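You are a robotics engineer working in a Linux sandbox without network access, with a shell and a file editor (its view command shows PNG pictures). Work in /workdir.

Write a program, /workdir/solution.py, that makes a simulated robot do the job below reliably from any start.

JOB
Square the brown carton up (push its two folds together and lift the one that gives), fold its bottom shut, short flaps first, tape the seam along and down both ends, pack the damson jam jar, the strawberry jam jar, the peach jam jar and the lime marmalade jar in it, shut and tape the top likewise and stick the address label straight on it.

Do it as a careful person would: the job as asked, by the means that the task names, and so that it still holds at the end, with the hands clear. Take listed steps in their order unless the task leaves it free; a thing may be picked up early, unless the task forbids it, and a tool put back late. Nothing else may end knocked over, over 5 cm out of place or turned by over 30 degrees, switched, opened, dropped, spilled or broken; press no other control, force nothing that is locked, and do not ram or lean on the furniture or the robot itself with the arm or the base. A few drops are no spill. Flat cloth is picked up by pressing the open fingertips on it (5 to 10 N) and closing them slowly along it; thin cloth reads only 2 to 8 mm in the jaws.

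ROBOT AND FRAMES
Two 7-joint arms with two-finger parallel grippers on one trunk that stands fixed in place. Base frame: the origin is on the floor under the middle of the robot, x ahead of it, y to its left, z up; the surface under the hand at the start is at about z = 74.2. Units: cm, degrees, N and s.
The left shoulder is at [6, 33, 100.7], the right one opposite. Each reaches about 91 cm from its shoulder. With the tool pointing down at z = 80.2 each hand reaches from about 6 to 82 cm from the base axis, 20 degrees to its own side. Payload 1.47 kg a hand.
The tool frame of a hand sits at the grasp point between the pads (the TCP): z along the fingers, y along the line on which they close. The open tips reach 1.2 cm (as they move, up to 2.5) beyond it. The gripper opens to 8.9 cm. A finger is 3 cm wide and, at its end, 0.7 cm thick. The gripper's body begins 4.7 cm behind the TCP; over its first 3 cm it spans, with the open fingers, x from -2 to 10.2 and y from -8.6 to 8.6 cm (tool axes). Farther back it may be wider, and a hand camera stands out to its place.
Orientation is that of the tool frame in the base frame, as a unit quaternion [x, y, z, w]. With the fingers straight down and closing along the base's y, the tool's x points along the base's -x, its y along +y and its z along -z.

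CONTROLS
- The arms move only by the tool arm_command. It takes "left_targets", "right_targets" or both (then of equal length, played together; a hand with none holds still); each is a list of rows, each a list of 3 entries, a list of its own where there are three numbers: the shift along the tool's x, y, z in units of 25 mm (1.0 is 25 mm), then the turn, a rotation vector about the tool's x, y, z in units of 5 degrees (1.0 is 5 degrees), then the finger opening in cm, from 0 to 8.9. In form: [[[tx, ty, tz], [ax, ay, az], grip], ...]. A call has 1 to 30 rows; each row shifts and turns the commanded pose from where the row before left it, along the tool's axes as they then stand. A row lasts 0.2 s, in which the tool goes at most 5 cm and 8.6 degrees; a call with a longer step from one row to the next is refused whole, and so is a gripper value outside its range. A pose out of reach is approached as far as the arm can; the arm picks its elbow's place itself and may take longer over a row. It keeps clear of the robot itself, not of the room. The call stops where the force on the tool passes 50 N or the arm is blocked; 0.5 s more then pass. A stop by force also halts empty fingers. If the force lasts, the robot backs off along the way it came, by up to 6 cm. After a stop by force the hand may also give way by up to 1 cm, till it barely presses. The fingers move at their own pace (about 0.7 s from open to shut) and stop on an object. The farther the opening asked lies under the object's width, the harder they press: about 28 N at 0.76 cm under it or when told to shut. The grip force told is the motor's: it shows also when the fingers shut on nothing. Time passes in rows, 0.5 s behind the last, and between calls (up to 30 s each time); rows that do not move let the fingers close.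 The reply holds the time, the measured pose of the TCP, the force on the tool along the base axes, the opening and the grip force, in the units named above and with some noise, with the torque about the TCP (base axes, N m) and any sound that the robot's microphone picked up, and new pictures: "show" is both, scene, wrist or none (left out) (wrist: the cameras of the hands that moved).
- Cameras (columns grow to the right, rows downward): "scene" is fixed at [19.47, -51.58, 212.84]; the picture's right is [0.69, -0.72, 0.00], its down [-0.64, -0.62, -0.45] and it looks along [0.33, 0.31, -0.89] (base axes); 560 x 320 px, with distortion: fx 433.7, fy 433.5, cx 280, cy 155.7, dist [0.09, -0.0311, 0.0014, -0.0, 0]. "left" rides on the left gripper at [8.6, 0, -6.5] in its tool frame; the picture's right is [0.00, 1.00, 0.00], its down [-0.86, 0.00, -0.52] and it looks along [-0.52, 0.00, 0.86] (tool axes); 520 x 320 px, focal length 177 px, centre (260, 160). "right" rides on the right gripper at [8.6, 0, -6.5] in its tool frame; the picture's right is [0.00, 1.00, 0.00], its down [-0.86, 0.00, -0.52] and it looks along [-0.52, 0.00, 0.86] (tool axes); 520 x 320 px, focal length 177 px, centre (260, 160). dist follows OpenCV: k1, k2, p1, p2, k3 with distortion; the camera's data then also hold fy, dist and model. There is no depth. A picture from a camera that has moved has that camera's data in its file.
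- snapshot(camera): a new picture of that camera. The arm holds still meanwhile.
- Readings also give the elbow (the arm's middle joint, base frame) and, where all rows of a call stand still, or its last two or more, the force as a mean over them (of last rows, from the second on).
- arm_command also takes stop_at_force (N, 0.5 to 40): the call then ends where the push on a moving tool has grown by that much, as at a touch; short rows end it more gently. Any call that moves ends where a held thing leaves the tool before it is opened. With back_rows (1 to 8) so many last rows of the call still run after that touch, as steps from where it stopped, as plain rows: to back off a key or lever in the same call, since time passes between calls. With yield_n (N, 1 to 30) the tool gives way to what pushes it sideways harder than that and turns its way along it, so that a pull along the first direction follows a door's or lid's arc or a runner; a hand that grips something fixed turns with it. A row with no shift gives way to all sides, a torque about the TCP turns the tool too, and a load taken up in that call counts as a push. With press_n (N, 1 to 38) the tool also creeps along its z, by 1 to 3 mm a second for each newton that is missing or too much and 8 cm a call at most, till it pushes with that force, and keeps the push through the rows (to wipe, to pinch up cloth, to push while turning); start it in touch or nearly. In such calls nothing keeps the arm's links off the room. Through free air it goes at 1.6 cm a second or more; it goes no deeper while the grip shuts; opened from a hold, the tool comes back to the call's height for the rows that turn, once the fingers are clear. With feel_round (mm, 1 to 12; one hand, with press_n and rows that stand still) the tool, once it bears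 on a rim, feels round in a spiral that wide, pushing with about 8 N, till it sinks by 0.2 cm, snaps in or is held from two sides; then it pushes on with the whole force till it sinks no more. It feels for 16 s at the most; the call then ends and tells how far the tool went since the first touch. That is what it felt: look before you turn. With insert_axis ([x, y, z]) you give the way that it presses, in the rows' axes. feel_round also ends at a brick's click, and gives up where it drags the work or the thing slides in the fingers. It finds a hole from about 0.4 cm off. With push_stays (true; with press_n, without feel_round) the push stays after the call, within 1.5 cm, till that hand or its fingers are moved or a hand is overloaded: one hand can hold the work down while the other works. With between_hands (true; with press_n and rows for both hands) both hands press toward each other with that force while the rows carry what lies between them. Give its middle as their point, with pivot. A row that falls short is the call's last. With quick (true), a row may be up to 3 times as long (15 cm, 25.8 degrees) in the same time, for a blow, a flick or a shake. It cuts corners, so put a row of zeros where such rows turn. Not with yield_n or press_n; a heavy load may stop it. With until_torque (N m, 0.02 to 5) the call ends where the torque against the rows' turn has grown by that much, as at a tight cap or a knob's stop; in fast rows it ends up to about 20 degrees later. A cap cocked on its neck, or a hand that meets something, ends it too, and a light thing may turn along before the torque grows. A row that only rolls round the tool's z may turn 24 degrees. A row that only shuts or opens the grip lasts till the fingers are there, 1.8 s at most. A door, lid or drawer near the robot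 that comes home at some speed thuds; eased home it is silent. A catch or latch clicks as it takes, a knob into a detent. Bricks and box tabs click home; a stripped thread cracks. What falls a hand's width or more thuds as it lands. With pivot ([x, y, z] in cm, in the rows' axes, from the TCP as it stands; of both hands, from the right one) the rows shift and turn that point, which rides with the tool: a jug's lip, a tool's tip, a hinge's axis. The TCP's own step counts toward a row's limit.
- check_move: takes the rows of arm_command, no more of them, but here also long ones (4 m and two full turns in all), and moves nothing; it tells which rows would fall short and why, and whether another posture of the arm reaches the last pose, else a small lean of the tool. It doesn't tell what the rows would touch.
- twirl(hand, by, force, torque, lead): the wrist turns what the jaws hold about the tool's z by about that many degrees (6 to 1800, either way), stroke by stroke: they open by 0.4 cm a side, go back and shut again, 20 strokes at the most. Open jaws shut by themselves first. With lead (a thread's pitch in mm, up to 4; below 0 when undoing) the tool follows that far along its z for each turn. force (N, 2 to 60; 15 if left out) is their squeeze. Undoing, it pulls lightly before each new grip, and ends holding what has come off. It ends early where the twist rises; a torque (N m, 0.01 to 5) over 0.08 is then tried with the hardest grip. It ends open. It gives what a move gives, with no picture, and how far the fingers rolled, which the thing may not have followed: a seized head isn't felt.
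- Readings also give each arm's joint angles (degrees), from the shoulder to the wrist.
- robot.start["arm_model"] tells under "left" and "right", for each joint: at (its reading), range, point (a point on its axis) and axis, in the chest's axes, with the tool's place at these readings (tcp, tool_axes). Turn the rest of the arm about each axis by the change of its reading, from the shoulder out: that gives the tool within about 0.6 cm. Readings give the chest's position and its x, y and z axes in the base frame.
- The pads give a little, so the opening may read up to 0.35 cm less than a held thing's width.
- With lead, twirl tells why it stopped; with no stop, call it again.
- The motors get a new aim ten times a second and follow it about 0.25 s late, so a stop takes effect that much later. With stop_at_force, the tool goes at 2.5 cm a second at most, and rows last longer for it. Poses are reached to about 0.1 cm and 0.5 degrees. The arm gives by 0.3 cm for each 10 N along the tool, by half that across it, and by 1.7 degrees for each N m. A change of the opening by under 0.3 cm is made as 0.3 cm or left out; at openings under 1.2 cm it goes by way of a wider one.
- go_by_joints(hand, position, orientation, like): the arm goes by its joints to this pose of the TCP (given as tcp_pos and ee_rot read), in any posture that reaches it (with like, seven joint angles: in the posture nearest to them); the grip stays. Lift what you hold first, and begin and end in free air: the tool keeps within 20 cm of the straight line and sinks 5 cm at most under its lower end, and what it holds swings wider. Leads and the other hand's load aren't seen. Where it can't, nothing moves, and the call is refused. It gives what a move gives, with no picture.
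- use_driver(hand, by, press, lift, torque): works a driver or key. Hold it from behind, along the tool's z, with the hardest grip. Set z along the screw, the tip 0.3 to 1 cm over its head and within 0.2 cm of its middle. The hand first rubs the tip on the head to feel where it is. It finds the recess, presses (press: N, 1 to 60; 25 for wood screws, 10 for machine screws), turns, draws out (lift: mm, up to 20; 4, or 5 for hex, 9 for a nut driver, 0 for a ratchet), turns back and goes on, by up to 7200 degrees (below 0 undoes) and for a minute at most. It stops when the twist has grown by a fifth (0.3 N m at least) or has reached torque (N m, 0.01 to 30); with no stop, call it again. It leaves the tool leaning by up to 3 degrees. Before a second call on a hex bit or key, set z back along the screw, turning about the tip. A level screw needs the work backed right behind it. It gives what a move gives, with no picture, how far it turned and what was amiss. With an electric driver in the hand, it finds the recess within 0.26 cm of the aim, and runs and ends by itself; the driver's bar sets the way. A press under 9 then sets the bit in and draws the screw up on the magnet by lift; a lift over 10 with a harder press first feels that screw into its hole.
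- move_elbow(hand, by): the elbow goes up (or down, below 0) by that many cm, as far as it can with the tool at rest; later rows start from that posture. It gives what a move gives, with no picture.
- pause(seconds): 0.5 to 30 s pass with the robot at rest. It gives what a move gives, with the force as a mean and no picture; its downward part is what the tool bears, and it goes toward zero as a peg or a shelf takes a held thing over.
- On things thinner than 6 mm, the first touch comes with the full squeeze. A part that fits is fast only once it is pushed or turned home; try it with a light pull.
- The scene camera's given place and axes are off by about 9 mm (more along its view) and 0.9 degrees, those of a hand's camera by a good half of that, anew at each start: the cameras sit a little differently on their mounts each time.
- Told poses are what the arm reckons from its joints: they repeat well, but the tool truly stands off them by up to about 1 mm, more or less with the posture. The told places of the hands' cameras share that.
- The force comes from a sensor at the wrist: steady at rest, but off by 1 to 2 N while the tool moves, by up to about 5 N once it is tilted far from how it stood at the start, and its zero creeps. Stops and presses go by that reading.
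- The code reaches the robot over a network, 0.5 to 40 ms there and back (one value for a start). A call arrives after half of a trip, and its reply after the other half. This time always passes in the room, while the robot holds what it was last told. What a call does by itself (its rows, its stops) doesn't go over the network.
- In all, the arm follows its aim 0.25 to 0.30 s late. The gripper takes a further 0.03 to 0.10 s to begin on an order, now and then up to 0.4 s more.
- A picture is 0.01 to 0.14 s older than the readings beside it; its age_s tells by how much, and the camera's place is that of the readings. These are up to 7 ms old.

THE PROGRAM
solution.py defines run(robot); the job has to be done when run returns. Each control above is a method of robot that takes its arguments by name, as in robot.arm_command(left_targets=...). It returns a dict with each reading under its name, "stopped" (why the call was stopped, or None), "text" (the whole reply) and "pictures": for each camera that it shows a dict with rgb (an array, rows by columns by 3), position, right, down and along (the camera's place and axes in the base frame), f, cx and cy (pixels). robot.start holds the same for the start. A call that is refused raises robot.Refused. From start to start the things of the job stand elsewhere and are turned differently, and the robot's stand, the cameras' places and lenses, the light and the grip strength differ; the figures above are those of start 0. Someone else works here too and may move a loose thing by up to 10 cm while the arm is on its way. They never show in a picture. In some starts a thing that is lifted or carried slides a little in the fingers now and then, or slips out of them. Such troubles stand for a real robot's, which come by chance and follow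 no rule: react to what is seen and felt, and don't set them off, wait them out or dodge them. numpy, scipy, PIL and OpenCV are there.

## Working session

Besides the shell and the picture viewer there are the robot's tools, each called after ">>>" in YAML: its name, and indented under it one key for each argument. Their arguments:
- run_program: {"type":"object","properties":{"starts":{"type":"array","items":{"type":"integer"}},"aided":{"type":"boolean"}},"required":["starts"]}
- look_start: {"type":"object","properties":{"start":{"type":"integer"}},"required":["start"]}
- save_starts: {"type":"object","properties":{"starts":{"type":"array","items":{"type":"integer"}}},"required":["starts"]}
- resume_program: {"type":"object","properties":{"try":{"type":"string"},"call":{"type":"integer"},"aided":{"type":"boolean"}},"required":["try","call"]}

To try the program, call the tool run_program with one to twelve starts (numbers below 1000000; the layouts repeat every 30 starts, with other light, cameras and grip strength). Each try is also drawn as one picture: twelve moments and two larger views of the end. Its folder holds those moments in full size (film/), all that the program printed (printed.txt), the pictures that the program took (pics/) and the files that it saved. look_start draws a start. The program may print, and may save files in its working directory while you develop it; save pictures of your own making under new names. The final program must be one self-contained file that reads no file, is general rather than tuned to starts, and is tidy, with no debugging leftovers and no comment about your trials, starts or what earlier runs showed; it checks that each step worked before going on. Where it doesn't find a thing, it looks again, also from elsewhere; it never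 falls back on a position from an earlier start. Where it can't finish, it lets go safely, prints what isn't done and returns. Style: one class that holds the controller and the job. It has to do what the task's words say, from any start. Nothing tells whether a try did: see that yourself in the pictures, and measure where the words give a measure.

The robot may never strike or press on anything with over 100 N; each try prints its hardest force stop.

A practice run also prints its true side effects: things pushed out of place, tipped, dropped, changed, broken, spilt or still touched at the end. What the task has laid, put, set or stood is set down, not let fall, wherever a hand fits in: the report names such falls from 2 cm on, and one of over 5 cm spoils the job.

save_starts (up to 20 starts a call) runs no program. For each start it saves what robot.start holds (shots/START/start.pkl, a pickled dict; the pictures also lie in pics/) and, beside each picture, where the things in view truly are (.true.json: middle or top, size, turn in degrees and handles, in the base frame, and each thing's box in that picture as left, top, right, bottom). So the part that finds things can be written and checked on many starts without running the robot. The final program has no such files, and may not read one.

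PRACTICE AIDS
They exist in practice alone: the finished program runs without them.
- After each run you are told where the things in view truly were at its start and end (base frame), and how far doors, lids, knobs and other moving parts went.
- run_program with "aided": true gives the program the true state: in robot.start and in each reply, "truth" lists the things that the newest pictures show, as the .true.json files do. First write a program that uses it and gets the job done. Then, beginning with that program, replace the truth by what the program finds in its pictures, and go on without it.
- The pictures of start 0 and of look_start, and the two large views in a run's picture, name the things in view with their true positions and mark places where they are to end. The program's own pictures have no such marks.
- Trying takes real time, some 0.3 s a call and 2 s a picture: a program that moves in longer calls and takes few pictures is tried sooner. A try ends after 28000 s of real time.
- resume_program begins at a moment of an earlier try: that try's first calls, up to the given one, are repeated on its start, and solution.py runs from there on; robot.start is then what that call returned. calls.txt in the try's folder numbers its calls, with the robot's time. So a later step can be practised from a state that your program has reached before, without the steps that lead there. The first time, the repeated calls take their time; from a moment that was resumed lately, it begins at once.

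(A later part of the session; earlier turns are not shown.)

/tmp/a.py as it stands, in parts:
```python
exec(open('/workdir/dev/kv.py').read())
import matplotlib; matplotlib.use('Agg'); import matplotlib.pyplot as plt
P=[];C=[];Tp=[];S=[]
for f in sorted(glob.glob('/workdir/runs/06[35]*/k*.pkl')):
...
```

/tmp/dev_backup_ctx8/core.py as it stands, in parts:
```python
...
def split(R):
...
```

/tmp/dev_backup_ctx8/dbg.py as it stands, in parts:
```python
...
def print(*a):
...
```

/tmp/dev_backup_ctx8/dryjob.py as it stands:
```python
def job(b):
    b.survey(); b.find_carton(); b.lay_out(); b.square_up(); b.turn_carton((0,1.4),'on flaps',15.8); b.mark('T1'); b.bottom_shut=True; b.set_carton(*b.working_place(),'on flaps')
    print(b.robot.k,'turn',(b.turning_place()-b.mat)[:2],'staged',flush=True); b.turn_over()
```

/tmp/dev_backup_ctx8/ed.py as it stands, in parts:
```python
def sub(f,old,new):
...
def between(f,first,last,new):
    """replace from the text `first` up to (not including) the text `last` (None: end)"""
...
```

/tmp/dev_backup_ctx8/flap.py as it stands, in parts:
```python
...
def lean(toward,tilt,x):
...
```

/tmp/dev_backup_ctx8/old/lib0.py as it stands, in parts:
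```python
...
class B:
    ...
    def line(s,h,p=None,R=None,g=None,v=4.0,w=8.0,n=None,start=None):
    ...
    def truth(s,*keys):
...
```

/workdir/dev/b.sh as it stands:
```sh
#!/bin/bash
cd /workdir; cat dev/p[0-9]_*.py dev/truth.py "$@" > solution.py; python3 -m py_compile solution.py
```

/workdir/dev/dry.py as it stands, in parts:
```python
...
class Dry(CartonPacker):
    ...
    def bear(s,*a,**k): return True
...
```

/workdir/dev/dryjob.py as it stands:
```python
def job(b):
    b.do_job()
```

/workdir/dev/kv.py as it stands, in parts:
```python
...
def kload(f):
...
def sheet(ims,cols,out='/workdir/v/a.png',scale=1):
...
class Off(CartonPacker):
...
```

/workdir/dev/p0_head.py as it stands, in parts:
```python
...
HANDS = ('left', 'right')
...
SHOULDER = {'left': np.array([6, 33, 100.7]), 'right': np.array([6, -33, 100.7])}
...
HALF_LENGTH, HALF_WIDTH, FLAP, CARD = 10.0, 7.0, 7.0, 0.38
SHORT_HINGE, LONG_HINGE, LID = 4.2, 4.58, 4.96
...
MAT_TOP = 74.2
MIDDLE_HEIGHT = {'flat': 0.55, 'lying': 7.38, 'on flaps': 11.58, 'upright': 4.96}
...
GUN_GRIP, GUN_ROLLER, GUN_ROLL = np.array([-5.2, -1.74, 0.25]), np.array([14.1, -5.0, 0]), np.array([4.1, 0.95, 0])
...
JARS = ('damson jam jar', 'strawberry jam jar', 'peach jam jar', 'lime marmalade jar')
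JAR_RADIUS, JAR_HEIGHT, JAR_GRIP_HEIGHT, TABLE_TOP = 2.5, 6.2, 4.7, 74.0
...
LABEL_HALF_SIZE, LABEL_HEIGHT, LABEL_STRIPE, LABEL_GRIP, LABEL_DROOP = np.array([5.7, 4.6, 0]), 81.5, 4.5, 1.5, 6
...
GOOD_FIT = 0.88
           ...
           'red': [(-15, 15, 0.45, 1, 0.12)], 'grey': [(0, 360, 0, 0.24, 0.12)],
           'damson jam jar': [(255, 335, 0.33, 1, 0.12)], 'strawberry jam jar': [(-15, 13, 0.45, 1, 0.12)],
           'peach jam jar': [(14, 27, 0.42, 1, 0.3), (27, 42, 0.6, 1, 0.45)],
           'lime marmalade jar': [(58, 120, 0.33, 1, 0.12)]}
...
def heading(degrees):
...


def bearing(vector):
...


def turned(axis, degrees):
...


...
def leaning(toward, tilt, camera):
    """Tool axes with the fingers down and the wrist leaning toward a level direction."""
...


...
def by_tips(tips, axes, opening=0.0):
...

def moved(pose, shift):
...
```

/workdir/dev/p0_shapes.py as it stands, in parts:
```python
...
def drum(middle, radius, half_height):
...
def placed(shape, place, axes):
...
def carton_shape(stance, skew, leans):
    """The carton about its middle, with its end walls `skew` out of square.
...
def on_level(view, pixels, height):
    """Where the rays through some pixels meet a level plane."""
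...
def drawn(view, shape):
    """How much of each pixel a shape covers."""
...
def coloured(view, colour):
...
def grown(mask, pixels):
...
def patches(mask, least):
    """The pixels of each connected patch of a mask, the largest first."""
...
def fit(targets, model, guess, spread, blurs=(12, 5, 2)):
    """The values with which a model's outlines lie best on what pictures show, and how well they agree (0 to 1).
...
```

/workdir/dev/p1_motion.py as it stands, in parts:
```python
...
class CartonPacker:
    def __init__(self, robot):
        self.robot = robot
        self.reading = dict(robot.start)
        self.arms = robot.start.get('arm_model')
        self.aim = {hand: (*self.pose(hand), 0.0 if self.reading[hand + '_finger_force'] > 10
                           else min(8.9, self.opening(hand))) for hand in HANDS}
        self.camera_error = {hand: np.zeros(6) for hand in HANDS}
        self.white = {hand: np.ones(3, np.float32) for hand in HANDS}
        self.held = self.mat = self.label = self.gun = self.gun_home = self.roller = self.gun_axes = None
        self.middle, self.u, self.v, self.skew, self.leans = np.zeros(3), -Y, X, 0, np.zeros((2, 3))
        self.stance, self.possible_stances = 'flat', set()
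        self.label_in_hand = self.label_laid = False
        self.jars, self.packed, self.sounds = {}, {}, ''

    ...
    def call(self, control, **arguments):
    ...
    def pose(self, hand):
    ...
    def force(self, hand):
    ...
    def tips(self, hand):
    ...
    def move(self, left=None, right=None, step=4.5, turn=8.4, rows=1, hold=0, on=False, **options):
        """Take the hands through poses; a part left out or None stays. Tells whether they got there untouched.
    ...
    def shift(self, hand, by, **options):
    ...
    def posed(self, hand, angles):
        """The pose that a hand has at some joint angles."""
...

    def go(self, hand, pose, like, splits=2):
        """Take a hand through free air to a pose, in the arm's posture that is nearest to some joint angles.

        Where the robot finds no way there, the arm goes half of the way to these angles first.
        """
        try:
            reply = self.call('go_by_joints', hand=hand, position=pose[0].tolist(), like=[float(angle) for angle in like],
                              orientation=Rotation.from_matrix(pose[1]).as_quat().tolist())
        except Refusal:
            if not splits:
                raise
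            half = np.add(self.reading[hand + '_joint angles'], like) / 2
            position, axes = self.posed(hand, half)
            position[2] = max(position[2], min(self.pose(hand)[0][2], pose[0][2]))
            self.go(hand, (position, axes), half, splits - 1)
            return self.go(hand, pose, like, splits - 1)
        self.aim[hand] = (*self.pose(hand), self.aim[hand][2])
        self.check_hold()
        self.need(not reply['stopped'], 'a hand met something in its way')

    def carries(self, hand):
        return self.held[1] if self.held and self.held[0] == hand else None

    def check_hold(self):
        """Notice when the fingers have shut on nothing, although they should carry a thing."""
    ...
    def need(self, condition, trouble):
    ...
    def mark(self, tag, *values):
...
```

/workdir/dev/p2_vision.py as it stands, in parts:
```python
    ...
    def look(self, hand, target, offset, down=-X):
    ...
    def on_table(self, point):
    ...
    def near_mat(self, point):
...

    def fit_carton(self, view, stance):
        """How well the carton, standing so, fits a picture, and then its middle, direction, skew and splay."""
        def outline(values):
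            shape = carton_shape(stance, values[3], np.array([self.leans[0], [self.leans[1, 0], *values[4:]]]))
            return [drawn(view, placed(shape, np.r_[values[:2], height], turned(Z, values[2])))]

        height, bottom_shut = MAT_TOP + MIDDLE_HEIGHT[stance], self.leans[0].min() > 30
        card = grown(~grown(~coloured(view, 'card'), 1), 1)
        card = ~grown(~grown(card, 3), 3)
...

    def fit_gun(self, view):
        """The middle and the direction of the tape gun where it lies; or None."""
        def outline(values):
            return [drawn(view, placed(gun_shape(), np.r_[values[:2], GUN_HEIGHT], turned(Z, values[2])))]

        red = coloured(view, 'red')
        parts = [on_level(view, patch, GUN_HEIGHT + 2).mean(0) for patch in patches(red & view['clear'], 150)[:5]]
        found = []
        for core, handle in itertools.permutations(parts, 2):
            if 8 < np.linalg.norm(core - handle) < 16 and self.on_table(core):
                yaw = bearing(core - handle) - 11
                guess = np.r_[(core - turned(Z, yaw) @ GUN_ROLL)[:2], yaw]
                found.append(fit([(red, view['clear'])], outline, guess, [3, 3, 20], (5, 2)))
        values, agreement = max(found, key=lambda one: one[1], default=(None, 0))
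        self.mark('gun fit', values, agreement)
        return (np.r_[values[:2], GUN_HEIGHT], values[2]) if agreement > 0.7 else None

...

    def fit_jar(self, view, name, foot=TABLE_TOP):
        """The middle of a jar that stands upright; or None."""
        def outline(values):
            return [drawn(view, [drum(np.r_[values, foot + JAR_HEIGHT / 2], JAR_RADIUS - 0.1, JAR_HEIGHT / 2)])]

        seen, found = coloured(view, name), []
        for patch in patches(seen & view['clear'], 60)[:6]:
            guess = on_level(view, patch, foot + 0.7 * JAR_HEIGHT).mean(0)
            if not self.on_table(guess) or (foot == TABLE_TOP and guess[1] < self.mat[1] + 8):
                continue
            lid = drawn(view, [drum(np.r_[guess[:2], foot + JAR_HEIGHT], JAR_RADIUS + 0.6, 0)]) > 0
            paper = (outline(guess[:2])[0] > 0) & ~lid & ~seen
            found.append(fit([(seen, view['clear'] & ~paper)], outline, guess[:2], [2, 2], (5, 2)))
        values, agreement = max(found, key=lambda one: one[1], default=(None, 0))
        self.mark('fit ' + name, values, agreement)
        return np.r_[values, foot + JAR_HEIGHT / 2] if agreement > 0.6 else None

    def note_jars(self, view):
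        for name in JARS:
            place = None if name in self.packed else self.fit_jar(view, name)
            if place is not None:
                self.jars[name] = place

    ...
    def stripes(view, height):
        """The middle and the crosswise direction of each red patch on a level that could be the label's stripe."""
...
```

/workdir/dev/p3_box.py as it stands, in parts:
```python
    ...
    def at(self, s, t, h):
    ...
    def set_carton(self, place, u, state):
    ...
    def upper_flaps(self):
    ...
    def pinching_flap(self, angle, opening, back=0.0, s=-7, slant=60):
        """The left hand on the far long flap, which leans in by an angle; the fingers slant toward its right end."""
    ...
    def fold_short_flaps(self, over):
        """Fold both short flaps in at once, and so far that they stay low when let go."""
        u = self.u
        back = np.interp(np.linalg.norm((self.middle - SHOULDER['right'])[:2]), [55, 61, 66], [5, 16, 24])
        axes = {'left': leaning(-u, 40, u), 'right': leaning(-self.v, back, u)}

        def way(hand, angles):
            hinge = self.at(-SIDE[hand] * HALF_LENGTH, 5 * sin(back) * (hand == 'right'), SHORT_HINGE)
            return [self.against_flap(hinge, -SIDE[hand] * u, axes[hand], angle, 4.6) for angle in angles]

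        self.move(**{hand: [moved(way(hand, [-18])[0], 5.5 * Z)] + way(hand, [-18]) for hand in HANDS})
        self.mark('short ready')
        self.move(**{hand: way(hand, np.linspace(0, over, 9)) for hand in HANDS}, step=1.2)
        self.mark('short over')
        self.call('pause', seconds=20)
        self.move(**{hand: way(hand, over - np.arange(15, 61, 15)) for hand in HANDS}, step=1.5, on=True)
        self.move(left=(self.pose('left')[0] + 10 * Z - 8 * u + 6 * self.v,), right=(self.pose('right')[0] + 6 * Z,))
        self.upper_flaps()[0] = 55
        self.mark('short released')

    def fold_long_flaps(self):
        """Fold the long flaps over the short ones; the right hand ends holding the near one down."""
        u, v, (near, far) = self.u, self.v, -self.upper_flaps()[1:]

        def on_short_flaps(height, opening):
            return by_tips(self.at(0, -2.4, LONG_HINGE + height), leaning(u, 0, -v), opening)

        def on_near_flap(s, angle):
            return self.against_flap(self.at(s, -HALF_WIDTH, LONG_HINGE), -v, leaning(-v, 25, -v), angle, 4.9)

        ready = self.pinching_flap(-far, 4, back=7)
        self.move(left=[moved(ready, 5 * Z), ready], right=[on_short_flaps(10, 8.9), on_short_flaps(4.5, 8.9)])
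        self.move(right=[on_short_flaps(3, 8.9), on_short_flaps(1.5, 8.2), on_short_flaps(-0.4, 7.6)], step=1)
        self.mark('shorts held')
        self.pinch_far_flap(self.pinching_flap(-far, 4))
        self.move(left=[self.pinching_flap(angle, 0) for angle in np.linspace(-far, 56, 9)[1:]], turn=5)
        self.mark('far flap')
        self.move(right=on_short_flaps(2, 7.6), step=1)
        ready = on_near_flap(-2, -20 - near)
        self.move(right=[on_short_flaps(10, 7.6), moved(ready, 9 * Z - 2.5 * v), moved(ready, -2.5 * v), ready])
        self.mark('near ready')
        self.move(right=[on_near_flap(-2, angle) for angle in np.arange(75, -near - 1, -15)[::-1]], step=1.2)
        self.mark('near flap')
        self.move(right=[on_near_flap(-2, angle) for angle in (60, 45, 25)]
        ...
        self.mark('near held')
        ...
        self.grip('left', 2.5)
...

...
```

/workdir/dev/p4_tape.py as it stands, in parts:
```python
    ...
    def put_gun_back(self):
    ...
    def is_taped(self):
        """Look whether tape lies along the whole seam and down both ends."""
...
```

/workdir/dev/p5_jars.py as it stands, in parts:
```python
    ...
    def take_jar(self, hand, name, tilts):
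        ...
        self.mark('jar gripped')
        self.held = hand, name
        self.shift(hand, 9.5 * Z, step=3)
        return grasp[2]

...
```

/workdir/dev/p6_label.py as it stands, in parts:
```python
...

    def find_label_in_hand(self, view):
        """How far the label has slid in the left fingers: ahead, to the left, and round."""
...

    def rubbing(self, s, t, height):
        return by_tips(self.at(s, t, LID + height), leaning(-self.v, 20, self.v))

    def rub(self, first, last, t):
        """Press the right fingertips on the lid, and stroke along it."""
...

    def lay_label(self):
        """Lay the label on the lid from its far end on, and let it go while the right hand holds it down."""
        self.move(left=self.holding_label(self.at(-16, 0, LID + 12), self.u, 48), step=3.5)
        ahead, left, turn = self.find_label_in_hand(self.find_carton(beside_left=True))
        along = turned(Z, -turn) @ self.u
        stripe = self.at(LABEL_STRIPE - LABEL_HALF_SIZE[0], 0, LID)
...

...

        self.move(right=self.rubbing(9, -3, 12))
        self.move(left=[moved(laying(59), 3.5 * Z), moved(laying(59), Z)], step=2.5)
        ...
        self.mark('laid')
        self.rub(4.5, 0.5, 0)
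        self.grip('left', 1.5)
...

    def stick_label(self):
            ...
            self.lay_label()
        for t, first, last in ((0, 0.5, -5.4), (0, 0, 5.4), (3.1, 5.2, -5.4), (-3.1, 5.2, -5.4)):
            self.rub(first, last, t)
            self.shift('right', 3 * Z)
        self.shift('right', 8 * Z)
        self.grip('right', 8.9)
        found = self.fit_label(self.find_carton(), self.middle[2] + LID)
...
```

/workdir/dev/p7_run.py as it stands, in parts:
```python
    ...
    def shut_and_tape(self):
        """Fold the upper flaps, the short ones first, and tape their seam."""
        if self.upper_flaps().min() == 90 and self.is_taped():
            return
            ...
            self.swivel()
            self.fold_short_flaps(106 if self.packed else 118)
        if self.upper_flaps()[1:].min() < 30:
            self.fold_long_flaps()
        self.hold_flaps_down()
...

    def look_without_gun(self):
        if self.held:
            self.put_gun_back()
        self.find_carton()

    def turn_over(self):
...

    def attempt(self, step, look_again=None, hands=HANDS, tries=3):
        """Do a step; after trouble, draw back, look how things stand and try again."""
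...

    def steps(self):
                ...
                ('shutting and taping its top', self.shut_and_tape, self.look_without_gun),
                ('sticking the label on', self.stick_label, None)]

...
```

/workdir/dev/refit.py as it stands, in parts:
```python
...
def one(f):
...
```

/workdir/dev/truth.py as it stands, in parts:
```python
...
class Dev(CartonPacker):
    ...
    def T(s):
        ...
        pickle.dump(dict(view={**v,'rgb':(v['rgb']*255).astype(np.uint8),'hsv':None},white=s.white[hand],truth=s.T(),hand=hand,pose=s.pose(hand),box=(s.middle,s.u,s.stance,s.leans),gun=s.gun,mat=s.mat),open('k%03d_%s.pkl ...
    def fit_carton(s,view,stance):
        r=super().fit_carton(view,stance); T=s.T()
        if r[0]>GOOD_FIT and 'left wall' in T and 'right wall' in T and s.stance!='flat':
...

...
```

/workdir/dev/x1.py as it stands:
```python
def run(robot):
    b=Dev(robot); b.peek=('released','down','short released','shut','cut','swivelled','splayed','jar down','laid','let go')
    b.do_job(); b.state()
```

View /workdir/v/a.png

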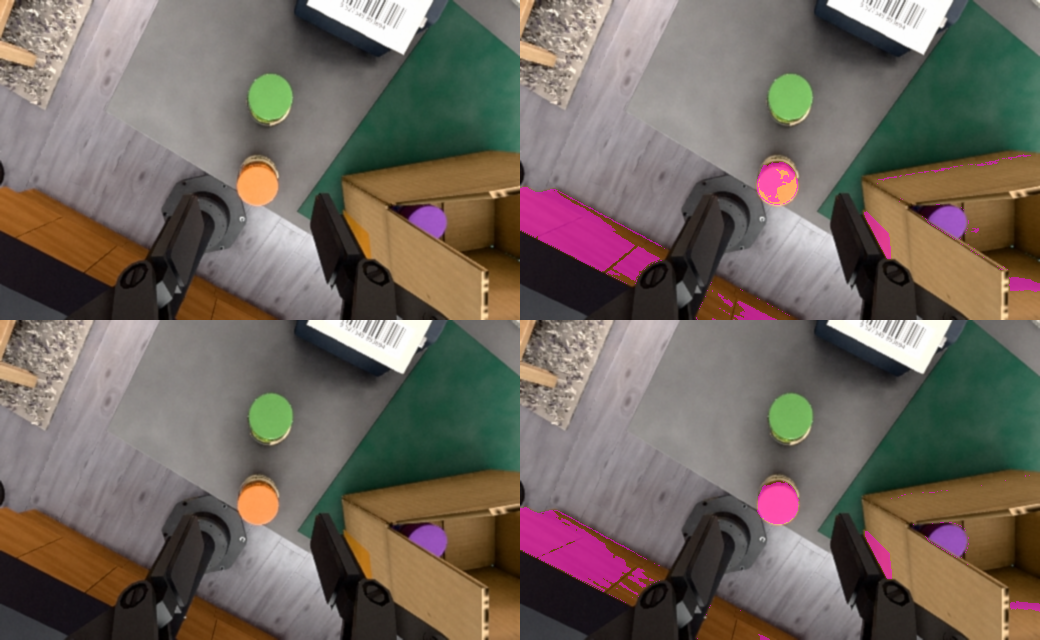

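```bash
cd /workdir && python3 - <<'E'
s=open('/tmp/a.py').read()
s=s.replace("import matplotlib; matplotlib.use('Agg'); import matplotlib.pyplot as plt\n","")
s=s[:s.index('fig,ax')]+'''
ims=[]
for k in (1,2):
    im=np.full((400,600,3),255,np.uint8); xy=lambda h,y:(int((h+15)*8),int(400-390*y))
    for h in range(-10,60,10): cv2.line(im,xy(h,0),xy(h,1),(220,220,220)); cv2.putText(im,str(h),xy(h,0.01),0,0.4,(0,0,0))
    for y in np.arange(0.1,1.01,0.1): cv2.line(im,xy(-15,y),xy(60,y),(220,220,220)); cv2.putText(im,'%.1f'%y,xy(-15,y),0,0.4,(0,0,0))
    for L,c in ((C,(0,0,0)),(Tp,(0,0,255)),(S,(200,0,200)),(P,(255,0,0))):
        for r in L: cv2.circle(im,xy((r[0]+60)%360-60,r[k]),2,(0,170,0) if L is P and r[3] else c,-1)
    ims.append(im)
sheet(ims,2)
'''
open('/workdir/dev/colours.py','w').write(s)
E
python3 dev/colours.py
```

```text
(no output)
```

View /workdir/v/a.png

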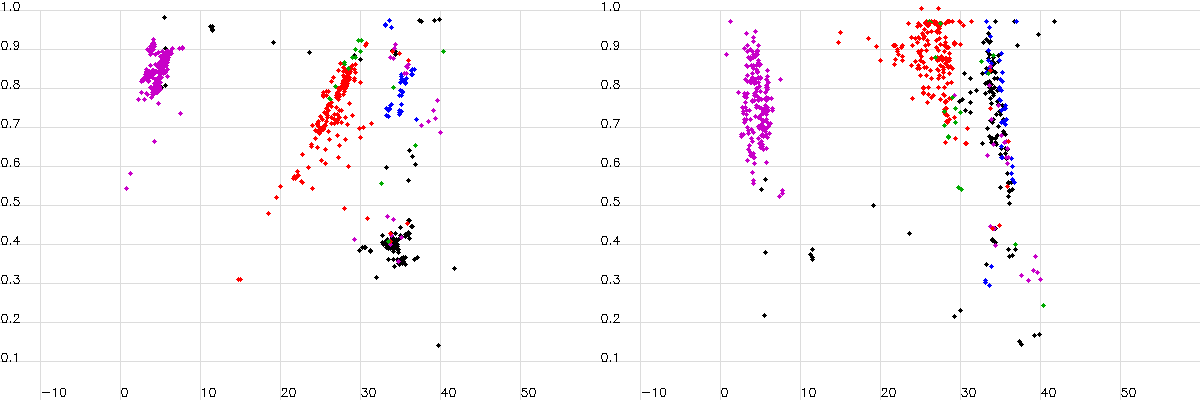

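```bash
cd /workdir && cat dev/ed.py dev/refit.py && cat > /tmp/e.py <<'E'
exec(open('/workdir/dev/ed.py').read())
sub('p0_head.py',"""'strawberry jam jar': [(-15, 13, 0.45, 1, 0.12)],
           'peach jam jar': [(14, 27, 0.42, 1, 0.3), (27, 42, 0.6, 1, 0.45)],""","""'strawberry jam jar': [(-15, 12, 0.36, 1, 0.12)],
           'peach jam jar': [(13, 27, 0.3, 1, 0.4), (27, 32.5, 0.5, 1, 0.4), (32.5, 42, 0.5, 1, 0.93)],""")
between('p1_motion.py','    def go(self','    def carries(',
'''    def go(self, hand, pose, like):
        """Take a hand through free air to a pose, in the arm's posture that is nearest to some joint angles.

        Where the robot finds no way there, the tool is led along a share of the way that turning the joints evenly gives.
        """
        for share in (1 / 3, 1 / 2, 1):
            try:
                reply = self.call('go_by_joints', hand=hand, position=pose[0].tolist(), like=list(like),
                                  orientation=Rotation.from_matrix(pose[1]).as_quat().tolist())
            except Refusal:
                angles, off = np.array(self.reading[hand + '_joint angles']), pose[0] - self.posed(hand, like)[0]
                lowest = [-np.inf, -np.inf, min(self.pose(hand)[0][2], pose[0][2])]
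                way = [moved(self.posed(hand, angles + f * (like - angles)), f * off) for f in np.linspace(0, share, 6)[1:]]
                self.move(**{hand: [(np.maximum(position, lowest), axes) for position, axes in way] + [pose[:2]] * (share == 1)})
                continue
            self.aim[hand] = (*self.pose(hand), self.aim[hand][2])
            self.check_hold()
            self.need(not reply['stopped'], 'a hand met something in its way')
            return

''')
sub('p1_motion.py',"self.jars, self.packed, self.sounds = {}, {}, ''","self.jars, self.lifted, self.packed, self.sounds = {}, set(), {}, ''")
between('p2_vision.py','    def fit_carton(','    def fit_gun(',
'''    def fit_carton(self, view, stance, any_flaps):
        """How well the carton, standing so, fits a picture, and then its middle, direction, skew and upper flaps' leans."""
        def outline(values):
            leans = np.array([self.leans[0], values[4:]] if stance == 'upright' else [values[4:], self.leans[1]])
            return [drawn(view, placed(carton_shape(stance, values[3], leans), np.r_[values[:2], height], turned(Z, values[2])))]

        height, bottom_shut = MAT_TOP + MIDDLE_HEIGHT[stance], self.leans[0].min() > 30 and not any_flaps
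        card = grown(~grown(~coloured(view, 'card'), 1), 1)
        card = ~grown(~grown(card, 3), 3)
        counts = view['clear'] & (card | ~binary_fill_holes(card))
        if self.gun:
            counts = counts & (drawn(view, placed([drum(GUN_ROLL, 6, 3)], self.gun[0], turned(Z, self.gun[1]))) == 0)
        places = [np.r_[self.middle[:2], bearing(self.u)]]
        for patch in patches(card & counts, 1500)[:3]:
            points = on_level(view, patch, height + (0 if stance == 'flat' else LID))
            place, size, angle = cv2.minAreaRect(points[:, :2].astype(np.float32))
            turn = (angle + 90 * (size[1] > size[0]) - bearing(self.u) + 90) % 180 - 90
            if self.near_mat(place):
                places += [np.r_[place, bearing(self.u) + more] for more in (turn, 0)]
        flaps = self.leans[int(stance == 'upright')]
        guesses = [flaps] + [[flaps[0], 0, 0], [flaps[0], 45, 45]] * any_flaps
        spread = np.r_[9, 9, 30, 0.3 if bottom_shut or stance == 'lying' else 10, np.maximum(0.1 + 40 * any_flaps, -flaps / 3)]
        best = 0, stance, None
        for place in places:
            for guess in guesses:
                values, agreement = fit([(card, counts)], outline, np.r_[place, 0, guess], spread)
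                self.mark('carton fit', stance, values, agreement)
                if agreement > best[0] and self.near_mat(values):
                    best = agreement, stance, values
            if best[0] > GOOD_FIT:
                break
        return best

    def find_carton(self, beside_left=False, any_flaps=False):
        """Look where the carton is, in which of the stances that it may have, and on request how its flaps lean."""
        for aside in (0, 0, 8 * Z - 6 * X, 8 * Z - 10 * Y):
            offset = {'flat': -2 * X + 32 * Z, 'lying': -17 * X + 27 * Z, 'on flaps': -3 * X + 35 * Z,
                      'upright': -1 * X + 41 * Z}[self.stance]
            offset, down = (8 * self.u - 4 * self.v + 28 * Z, -self.v) if beside_left else (offset, -X)
            view = self.look('right', self.middle, offset + aside, down)
            agreement, stance, values = max((self.fit_carton(view, stance, any_flaps) for stance in self.possible_stances),
                                            key=lambda one: one[0])
            if agreement > GOOD_FIT:
                before = self.middle
                self.set_carton(values, heading(values[2]), stance)
                if np.linalg.norm(self.middle - before) < 6:
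                    self.skew, self.possible_stances = values[3], {stance}
                    if any_flaps:
                        self.upper_flaps()[:] = np.minimum(90, values[4:])
                    return view
        self.need(False, 'the carton is not to be seen as it should stand')

''')
sub('dev/truth.py'.split('/')[1],"""def fit_carton(s,view,stance):
        r=super().fit_carton(view,stance)""","""def fit_carton(s,view,stance,any_flaps):
        r=super().fit_carton(view,stance,any_flaps)""")
E
python3 /tmp/e.py; cat > /tmp/a.py <<'E'
exec(open('/workdir/dev/kv.py').read())
ims=[]
for f in sorted(glob.glob('/workdir/runs/065_start88/k1[12]*'))[:2]+sorted(glob.glob('/workdir/runs/065_start61/k*'))[12:26]:
    v,d=kload(f); b=Off(d); T=d['truth']
    if b.stance not in('on flaps','upright') or d['hand']!='right' or np.linalg.norm((v['place']-b.middle)[:2])>12: continue
    print(f[-24:],b.stance,b.leans.ravel(),{n:t['now'] for n,t in T.items() if 'flap' in n and ('top' in n)==(b.stance=='upright')})
    b.mark=lambda *a:0
    r=b.fit_carton(v,b.stance,True); print('    ',round(r[0],3),r[2])
E
time python3 /tmp/a.py
```

```text
def sub(f,old,new):
    f='/workdir/dev/'+f; s=open(f).read(); assert s.count(old)==1,(f,s.count(old),old); open(f,'w').write(s.replace(old,new))
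def between(f,first,last,new):
    """replace from the text `first` up to (not including) the text `last` (None: end)"""
    f='/workdir/dev/'+f; s=open(f).read(); a=s.index(first); b=len(s) if last is None else s.index(last,a+1); open(f,'w').write(s[:a]+new+s[b:])
# refit.py globs : rerun fit_carton on saved views against truth
exec(open('/workdir/dev/kv.py').read())
from multiprocessing import Pool
def one(f):
    v,d=kload(f); o=Off(d); o.mark=lambda *a:0; T=d['truth']
    if d['mat'] is None or np.ndim(o.leans)!=2: return
    c=project(v,o.middle); dist=np.linalg.norm(v['place']-o.middle)
    if abs(c[0]-260)>25 or abs(c[1]-113)>25 or dist<26: return
    a,st,val=o.fit_carton(v,o.stance); err=''
    if val is not None and 'left wall' in T and 'right wall' in T and st!='flat':
        l,q=np.array(T['left wall']['centre']),np.array(T['right wall']['centre']); err=np.r_[val[:2]-((l+q)/2)[:2],(val[2]-bearing(q-l)+90)%180-90].round(1)
    return f[5:],st,round(a,2),err,None if val is None else val[3:].round()
for r in Pool(2).map(one,sorted(sum([glob.glob(g+'/k*right.pkl') for g in sys.argv[1:]],[]))):
    if r: print(*r)
5_start88/k118_right.pkl on flaps [90. 90. 90.  0.  0.  0.] {'front bottom flap': 1.2, 'left bottom flap': 61.4, 'back bottom flap': -1.4, 'right bottom flap': 61.8}
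     0.931 [ 63.8  -23.39 -15.75  -6.37  89.95  -2.24   1.86]
5_start88/k120_right.pkl on flaps [90. 90. 90.  0.  0.  0.] {'front bottom flap': 1.2, 'left bottom flap': 61.4, 'back bottom flap': -1.4, 'right bottom flap': 61.8}
     0.927 [ 63.82 -23.43 -15.64  -5.44  74.51  -2.21   2.42]
5_start61/k058_right.pkl on flaps [0. 0. 0. 0. 0. 0.] {'front bottom flap': 0.0, 'left bottom flap': 0.0, 'right bottom flap': -0.0, 'back bottom flap': 0.0}
     0.924 [ 57.49 -23.88 -90.4    1.95  -0.07   4.62  -5.91]
5_start61/k065_right.pkl on flaps [0. 0. 0. 0. 0. 0.] {'front bottom flap': -0.1, 'left bottom flap': 0.0, 'back bottom flap': 0.0, 'right bottom flap': -0.0}
     0.936 [ 61.24 -21.5  -40.43  -9.23  -1.78   1.71  -2.45]
5_start61/k094_right.pkl on flaps [90. 90. 90.  0.  0.  0.] {'left bottom flap': 90.0, 'front bottom flap': 90.3, 'back bottom flap': 90.3, 'right bottom flap': 90.0}
     0.955 [ 60.04 -20.61 -37.45  -1.39  90.    90.    90.  ]
5_start61/k174_right.pkl on flaps [90. 90. 90.  0.  0.  0.] {'left bottom flap': 89.9, 'front bottom flap': 90.2, 'back bottom flap': 90.2, 'right bottom flap': 89.9}
     0.966 [ 60.05 -20.4  -36.33  -2.57  90.    90.    90.  ]
5_start61/k182_right.pkl on flaps [90. 90. 90.  0.  0.  0.] {'left bottom flap': 89.9, 'front bottom flap': 90.2, 'back bottom flap': 90.2, 'right bottom flap': 89.9}
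     0.965 [ 60.02 -20.39 -35.94  -3.63  90.    81.52  79.7 ]
5_start61/k208_right.pkl on flaps [90. 90. 90.  0.  0.  0.] {'front bottom flap': 90.2, 'left bottom flap': 89.9, 'back bottom flap': 90.2, 'right bottom flap': 89.9}
     0.947 [ 58.26 -22.37 -61.53  -2.18  90.    80.84  78.46]
5_start61/k238_right.pkl upright [90. 90. 90.  0.  0.  0.] {'back top flap': 0.5, 'left top flap': 0.0, 'right top flap': -0.0, 'front top flap': -0.1}
     0.984 [ 55.27 -22.98 -89.53  -1.     1.5    5.62  -3.36]
real	0m23.392s
user	0m38.853s
sys	0m0.848s
```

```bash
cd /workdir && cat > /tmp/e.py <<'E'
exec(open('/workdir/dev/ed.py').read())
sub('p2_vision.py',"""        height, bottom_shut = MAT_TOP + MIDDLE_HEIGHT[stance], self.leans[0].min() > 30 and not any_flaps
""","""        height = MAT_TOP + MIDDLE_HEIGHT[stance]
        may_skew = stance in ('flat', 'on flaps') and (any_flaps or self.leans[0].min() < 30)
""")
sub('p2_vision.py',"0.3 if bottom_shut or stance == 'lying' else 10","10 if may_skew else 0.3")
between('p2_vision.py','    def fit_jar(','    def note_jars(',
'''    def fit_jar(self, view, name):
        """The middle of a jar that stands upright on the table; or None."""
        def outline(values):
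            return [drawn(view, [drum(np.r_[values, height], JAR_RADIUS - 0.1, JAR_HEIGHT / 2)])]

        seen, height, found = coloured(view, name), TABLE_TOP + JAR_HEIGHT / 2, []
        for patch in patches(seen & view['clear'], 60)[:6]:
            guess = on_level(view, patch, TABLE_TOP + 0.7 * JAR_HEIGHT).mean(0)
            at_carton = all(abs([self.u, self.v] @ (guess - self.middle)) < [HALF_LENGTH + 2, HALF_WIDTH + 2])
            if not self.on_table(guess) or at_carton or (self.gun and np.linalg.norm(guess - self.gun[0]) < 16):
                continue
            lid = drawn(view, [drum(np.r_[guess[:2], TABLE_TOP + JAR_HEIGHT], JAR_RADIUS + 0.6, 0)]) > 0
            paper = (outline(guess[:2])[0] > 0) & ~lid & ~seen
            found.append(fit([(seen, view['clear'] & ~paper)], outline, guess[:2], [2, 2], (5, 2)))
        values, agreement = max(found, key=lambda one: one[1], default=(None, 0))
        self.mark('fit ' + name, values, agreement)
        return np.r_[values, height] if agreement > 0.6 else None

''')
sub('p2_vision.py',"""        for name in JARS:
            for patch in patches(coloured(view, name) & inside""","""        for name in self.lifted:
            for patch in patches(coloured(view, name) & inside""")
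sub('p5_jars.py',"""        self.held = hand, name
""","""        self.held = hand, name
        self.lifted.add(name)
""")
sub('p3_box.py',"""        self.move(left=[self.pinching_flap(angle, 0) for angle in np.linspace(-far, 56, 9)[1:]], turn=5)
""","""        if not self.move(left=[self.pinching_flap(angle, 0) for angle in np.linspace(-far, 56, 9)[1:]], turn=5, stop_at_force=13):
            self.move(left=self.pinching_flap(-far, 0), turn=5)
            self.need(False, 'the far flap would not fold')
""")
between('p6_label.py','    def rubbing(','    def lay_label(',
'''    def dabbing(self, s, t, height):
        back = np.interp(np.linalg.norm((self.middle - SHOULDER['right'])[:2]), [60, 68], [0, 20])
        return by_tips(self.at(s, t, LID + height), leaning(-self.v, back, self.v))

    def dab(self, places):
        """Press the right fingertips on the lid at one place (s, t) after another, and keep them on the last.

        Stroking would drag the carton over the mat.
        """
        self.move(right=[self.dabbing(*places[0], 3), self.dabbing(*places[0], 0.3)], hold=2)
        free = self.force('right')
        self.need(self.bear('right', -8 * Z, free), 'the right hand missed the lid')
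        depth = (self.aim['right'][0] - self.dabbing(*places[0], 0)[0])[2]
        self.move(right=[self.dabbing(*place, depth + lift) for one, other in zip(places, places[1:])
                         for place, lift in ((one, 1.1), (other, 1.1), (other, 0), (other, 0))], rows=2, on=True)
        self.mark('dabbed')
        self.need((self.force('right') - free)[2] > 3, 'the right hand missed the lid')

''')
sub('p6_label.py',"self.move(right=self.rubbing(9, -3, 12))","self.move(right=self.dabbing(9, -3, 12))")
sub('p6_label.py',"self.rub(4.5, 0.5, 0)","self.dab([(s, 0) for s in (4.9, 3.7, 2.5, 1.3)])")
sub('p6_label.py',"""        for t, first, last in ((0, 0.5, -5.4), (0, 0, 5.4), (3.1, 5.2, -5.4), (-3.1, 5.2, -5.4)):
            self.rub(first, last, t)
            self.shift('right', 3 * Z)
        self.shift('right', 8 * Z)
""","""        lane = np.linspace(5, -5, 9)
        self.dab([(s, 0) for s in lane[3:]] + [(s, 3) for s in lane[::-1]] + [(s, -3) for s in lane])
        self.shift('right', 10 * Z)
""")
sub('p6_label.py',"""        ahead, left, turn = self.find_label_in_hand(self.find_carton(beside_left=True))
""","""        ahead, left, turn = self.find_label_in_hand()
""")
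between('p6_label.py','    def find_label_in_hand(','    def dabbing(',
'''    def find_label_in_hand(self):
        """Find the carton, and how far the label has slid in the left fingers: ahead, to the left, and round."""
        fingers, camera = self.pose('left')[1][:, 2], self.pose('left')[1][:, 0]
        along = turned(camera, -LABEL_DROOP) @ fingers
        plane = np.column_stack([along, -camera, np.cross(camera, along)])
        stripe = self.tips('left') + (LABEL_STRIPE - LABEL_GRIP) * along
        view = self.find_carton(beside_left=True)
        for offset in (12 * self.u + 16 * Z, 16 * self.u - 4 * self.v + 12 * Z, None):
            for slide in self.stripes({**view, 'place': (view['place'] - stripe) @ plane, 'axes': plane.T @ view['axes']}, 0):
                self.mark('label in hand', slide)
                if np.linalg.norm(slide[:2]) < 3:
                    return slide * (abs(slide) > [1, 1, 3])
            if offset is not None:
                view = self.look('right', stripe, offset, -self.v)
        self.label_in_hand = False
        self.need(False, 'the label is not in the fingers')

''')
sub('p7_run.py',"""        if self.upper_flaps().min() == 90 and self.is_taped():""","""        if self.upper_flaps().min() > 70 and self.is_taped():""")
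sub('p7_run.py',"""            self.fold_short_flaps(106 if self.packed else 118)
""","""            self.fold_short_flaps(106 if self.packed else 118)
            self.find_carton()
""")
sub('p7_run.py',"""            self.put_gun_back()
        self.find_carton()
""","""            self.put_gun_back()
        self.find_carton(any_flaps=True)
""")
sub('p7_run.py',"self.stick_label, None)]","self.stick_label, self.find_carton)]")
sub('p7_run.py',"hands=HANDS, tries=3):","hands=HANDS, tries=4):")
sub('p3_box.py',"""        self.move(left=(self.pose('left')[0] + 10 * Z - 8 * u + 6 * self.v,), right=(self.pose('right')[0] + 6 * Z,))
""","""        self.move(left=(self.pose('left')[0] + 10 * Z - 10 * u + 8 * self.v,), right=(self.pose('right')[0] + 10 * Z,))
""")
E
python3 /tmp/e.py && dev/b.sh dev/x1.py && cat dev/dry.py | head -80
```

```text
"""Kinematic dry run: dry.py [starts...]; prints reach, joint and clearance trouble per step."""
import glob,sys,pickle,json,os
src=''.join(open(f).read() for f in sorted(glob.glob('/workdir/dev/p[0-9]_*.py'))); exec(src); exec(open('/workdir/dev/kin.py').read())
np.set_printoptions(precision=1,suppress=True,linewidth=200)
def grid(xs,ys,zs): return np.array(np.meshgrid(xs,ys,zs)).reshape(3,-1).T
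def hand_points(w):
    r=finger_reach(w); L=5+3.6*w/8.9
    return np.vstack([grid([-1.5,1.5],[-w/2-.7,w/2+.7],[r]),grid([-1.5,1.5],[-w/2-1.2,w/2+1.2],[r-3]),grid([-1.8,1.8],[-L,L],[-4.3,-6]),grid([-2.3,2.3],[-5.2,0,5.2],[-4.7]),
      grid([-3.75,3.75],[-4,0,4],[-9,-14]),grid([7,10.2],[-4.5,0,4.5],[-5.5,-9]),grid([-6],[-2,2],[-9,-12])])
def box_sd(P,c,half,yaw=0):
    q=np.abs((P-c)@turned(Z,yaw))-half; return np.linalg.norm(np.maximum(q,0),axis=1)+np.minimum(q.max(1),0)
def cyl_sd(P,c,r,h):
    q=np.c_[np.linalg.norm((P-c)[:,:2],axis=1)-r,np.abs(P[:,2]-c[2])-h]; return np.linalg.norm(np.maximum(q,0),axis=1)+np.minimum(q.max(1),0)
class Fake:
    class Refused(Exception): pass
    def __init__(s,k):
        s.k=k; s.start=pickle.load(open(f'/workdir/shots/{k}/start.pkl','rb')); s.T={}
        for f in glob.glob(f'/workdir/shots/{k}/pics/*.true.json'): s.T.update({t['name']:t for t in json.load(open(f))['things']})
        s.arm={h:Arm(s.start['arm_model'][h],np.array(s.start['chest position']),np.array(s.start['chest axes'])) for h in HANDS}
        s.q={h:s.arm[h].q0.copy() for h in HANDS}; s.cmd={h:s.arm[h].fk(s.q[h])[:2] for h in HANDS}; s.w={h:8.88 for h in HANDS}; s.worst={}; s.calls=0; s.time=0
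        s.jars={n:np.array(s.T[n]['centre']) for n in JARS if n in s.T}; s.mat=None; s.gun=None
    def note(s,key,v):
        if v<s.worst.get(key,1e9): s.worst[key]=v
    def cloud(s,h):
        p,R,P,A=s.arm[h].fk(s.q[h]); H=p+hand_points(s.w[h])@R.T
        links=np.vstack([np.linspace(P[1],P[3],6),np.linspace(P[3],P[4],8),np.linspace(P[4],P[6],3),np.linspace(P[6],p-14*R[:,2],3)])
        if h=='right' and s.gun is not None and s.w[h]==0:
            G=np.vstack([[[9.3+5.35*cos(a),-2.7+5.35*sin(a),z] for a in range(0,360,30) for z in (-2.6,0,3.2)],grid([19.3],[2.1,4.5],[-2.6,3.2]),grid([-10,-6],[-1,1],[-1.2,1.8])]); H=np.vstack([H,p+G@(R@s.gun).T])
        return np.vstack([H,links]),np.r_[np.zeros(len(H)),np.full(len(links),4.8)]
    def check(s,hands):
        C={h:s.cloud(h) for h in HANDS}
        for h in hands:
            p,R=s.cmd[h]; a=h[0].upper(); P,r=C[h]; q=np.degrees(s.q[h]); lo,hi=np.degrees(s.arm[h].lo),np.degrees(s.arm[h].hi)
            s.note(a+' reach',reach_left_over(h,(p,R))-2); s.note(a+' near',np.linalg.norm(p-24.7*R[:,2]-SHOULDER[h])-21.5)
            for j in range(7): s.note(a+' J%d'%(j+1),min(q[j]-lo[j],hi[j]-q[j])/5-(5 if j in (0,2,4) else 2 if j==6 else 1))
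            s.note(a+' torso',(box_sd(P,np.array([-18,0,100]),[8.5,9,60])-r).min()-3.5)
            if s.mat is None: continue
            on=P[:,0]>s.mat[0]-18-r
            if on.any(): s.note(a+' table',(P[on,2]-r[on]).min()-74+0.7)
            for n,c in s.jars.items(): s.note(a+' '+n.split()[0],(cyl_sd(P,c,2.5,3.1)-r).min()-1.0)
            l=s.T.get('address label')
            if l: s.note(a+' feeder',(box_sd(P,np.array(l['centre'])+[1,0,-3.7],[6.7,5.5,3.8])-r).min()-1.0)
            s.note(a+' board',(((P-s.mat-[18,0,0])@[-0.73,0,0.68])-r).min()-1); s.note(a+' stand',(box_sd(P,s.mat+[33,45,8],[15,25,10])-r).min()-1)
        D=np.linalg.norm(C['left'][0][:,None]-C['right'][0][None],axis=2)-C['left'][1][:,None]-C['right'][1][None]; s.note('arms',D.min()-1.5)
        if os.environ.get('PAIR') and D.min()<1.5: i,j=np.unravel_index(D.argmin(),D.shape); print(i,len(D),j,D.shape[1],C['left'][0][i],C['right'][0][j],D.min())
    def reply(s):
        r=dict(stopped=None,text='',pictures={}); s.calls+=1
        for h in HANDS:
            r.update({h+'_tcp_pos':s.cmd[h][0],h+'_ee_rot':Rotation.from_matrix(s.cmd[h][1]).as_quat(),h+'_gripper_width':s.w[h],h+'_contact_force':np.zeros(3),h+'_torque':np.zeros(3),h+'_joint angles':np.degrees(s.q[h]),h+'_elbow':s.arm[h].fk(s.q[h])[2][3]})
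        return r
    def arm_command(s,**kw):
        if 'stop_at_force' in kw and s.b.stance=='flat': kw={k:[[[x*0.28 for x in r[0]],r[1],r[2]] for r in v] if 'targets' in k else v for k,v in kw.items()}
        T={h:kw[h+'_targets'] for h in HANDS if h+'_targets' in kw}; n=len(next(iter(T.values()))); s.time+=0.2*n+0.5
        for i in range(n):
            for h in T:
                t,a,w=T[h][i]; p,R=s.cmd[h]; assert np.linalg.norm(t)<=2.0001 and (np.linalg.norm(a)*5<=8.6 or np.hypot(a[0],a[1])<1e-6),(t,a); assert 0<=w<=8.9
                s.cmd[h]=p+R@np.array(t)*2.5,R@cv2.Rodrigues(np.radians(np.array(a)*5))[0]; s.w[h]=w
                if h=='right' and w>0: s.gun=None
                s.q[h],e=s.arm[h].ik(*s.cmd[h],s.q[h],iters=12,center=0.15); s.note(h[0].upper()+' ik',(0.02-e)*30)
            if i%2 or i==n-1: s.check(T)
        return s.reply()
    def go_by_joints(s,hand,position,orientation,like):
        s.cmd[hand]=np.array(position),Rotation.from_quat(orientation).as_matrix(); A=s.arm[hand]; q,e=A.ik(*s.cmd[hand],np.radians(like))
        for k in range(15):
            p,R,P,X_=A.fk(q); n=np.linalg.svd(np.vstack([np.cross(X_,p-P).T/30,X_.T]))[2][-1]; q,e=A.ik(*s.cmd[hand],q+0.5*n*(n@(np.radians(like)-q)))
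        q0=s.q[hand]
        for f in [1]: s.q[hand]=q0+(q-q0)*f; s.check([hand]); P,r=s.cloud(hand); s.note(hand[0].upper()+' go box',(box_sd(P,s.b.middle,[10.4,7.4,5],bearing(s.b.u))-r).min()-3)
        s.time+=3; return s.reply()
    def move_elbow(s,hand,by):
        A=s.arm[hand]
        for k in range(60):
            p,R,P,X_=A.fk(s.q[hand]); n=np.linalg.svd(np.vstack([np.cross(X_,p-P).T/30,X_.T]))[2][-1]; dz=A.fk(s.q[hand]+0.02*n)[2][3,2]-P[3,2]
            if abs(dz)<0.01: break
            s.q[hand]=A.ik(*s.cmd[hand],s.q[hand]+0.05*n*np.sign(dz))[0]
        return s.reply()
    def pause(s,seconds): s.time+=seconds; return s.reply()
    def check_move(s,**kw): return dict(text='')
class Dry(CartonPacker):
    out=None; full=False
    def need(s,c,t): pass
```

```bash
cd /workdir && sed -n '80,140p' dev/dry.py
```

```text
    def need(s,c,t): pass
    def check_hold(s): pass
    def bear(s,*a,**k): return True
    def roll_along(s,side,st,f,free): s.move(right=[s.holding_gun(*{0:(11.6,a),90:(a,1.2),180:(-11.6,a)}[side],t) for a,t in st],step=2)
    def roll_round(s,c,first,t,free): s.move(right=s.holding_gun(*{0:(10.4,1.2),90:(-11.6,0)}[first],t[1]))
    def mark(s,tag,*values):
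        if values: return
        bad={k:v for k,v in s.robot.worst.items() if v<0}; s.robot.worst={}
        if bad or s.full: s.out.append((tag,bad,[[int(x) for x in s.reading[h+'_joint angles']] for h in HANDS]))
    def view(s,hand,picture=None): s.mark('view '+s.stance); return None
    def calibrated(s,views): return views
    def fit_mat(s,view): s.robot.mat=np.r_[MATS[s.robot.k],MAT_TOP]; return s.robot.mat
    def shows_tape(s,*a): return True
    def find_label_in_hand(s,view): return 0,0,0
    def look_into_carton(s): s.find_carton(); s.packed={n:np.array(q[:2]) for n,q in zip(JARS[:s.njar],JAR_SLOTS)}
    njar=0
    def set_jar_down(s,hand,pose,way):
        s.need(1,0); s.move(**{hand:pose[:2]}); s.mark('jar down'); s.held=None; s.grip(hand,6.2); s.shift(hand,-9*way)
        if hand=='right': s.njar+=1
        else: s.robot.jars[s.cur]=np.r_[pose[0][:2],77.2]
    def take_jar(s,hand,name,tilts):
        s.cur=name; keep=s.robot.jars.pop(name); s.fit_jar=lambda v,n,foot=0:keep if n==name else s.robot.jars.get(n); r=super().take_jar(hand,name,tilts); del s.fit_jar
        if r is None: s.robot.jars[name]=keep
        return r
    def find_carton(s,beside_left=False): s.possible_stances={s.stance}; return super().find_carton(beside_left)
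    def fit_carton(s,view,stance): return 1,stance,s.fit_carton0(view)
    def fit_carton0(s,view):
        if s.stance=='flat' and not s.seen:
            t=s.robot.T['brown carton inside']; u=heading(t['yaw']); s.seen=True; return np.r_[(np.array(t['top'])+4*np.cross(Z,u)+7*u)[:2],t['yaw'],0,0,0]
        return np.r_[s.middle[:2],bearing(s.u),0,0,0]
    seen=False
    def fit_gun(s,view): return np.array([s.mat[0]+1.5,s.mat[1]-33,GUN_HEIGHT]),6
    def fit_jar(s,view,name,foot=TABLE_TOP): return s.robot.jars.get(name)
    def fit_label(s,view,height): l=s.robot.T['address label']; return np.array(l['centre']),l['yaw']+90
    def find_gun_in_hand(s): s.gun_axes=turned(Y,-46.7); s.roller=s.gun_axes@[19.4,3.3,0.1]; s.robot.gun=s.gun_axes; return True
MATS=pickle.load(open('/workdir/dev/mats.pkl','rb'))
exec(open(os.environ.get('JOB','/workdir/dev/dryjob.py')).read())
if __name__=='__main__':
    from multiprocessing import Pool
    ks=[int(a) for a in sys.argv[1:]] or range(30)
    def safe(b):
        try: job(b)
        except Exception as e:
            import traceback; print('\nFAIL',b.robot.k,repr(e)[:80],[f.name for f in traceback.extract_tb(e.__traceback__)][2:],b.packed,b.jars,b.label,b.middle)
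    def one(k):
        b=Dry(Fake(k)); b.robot.b=b; b.out=[]; b.full=bool(os.environ.get('FULL')); safe(b); b.mark('end'); return k,b.mat,b.out,b.robot.calls,b.robot.time
    res=Pool(2).map(one,ks)
    if len(ks)<=2:
        for k,m,out,n,t in res:
            print(k,m,n,'calls %.0f s'%t)
            for tag,bad,q in out: print('  ',tag,{a:round(float(v),1) for a,v in bad.items()},str(q).replace(' ',''))
    else:
        S={}
        for k,m,out,n,t in res:
            for tag,bad,q in out:
                for a,v in bad.items(): S.setdefault((tag,a),{}); S[tag,a][k]=min(v,S[tag,a].get(k,0))
        for (tag,a),d in S.items(): print(tag,'|',a,'| n=%d'%len(d),' '.join('%d:%.1f'%x for x in sorted(d.items(),key=lambda x:x[1])[:5]))
```

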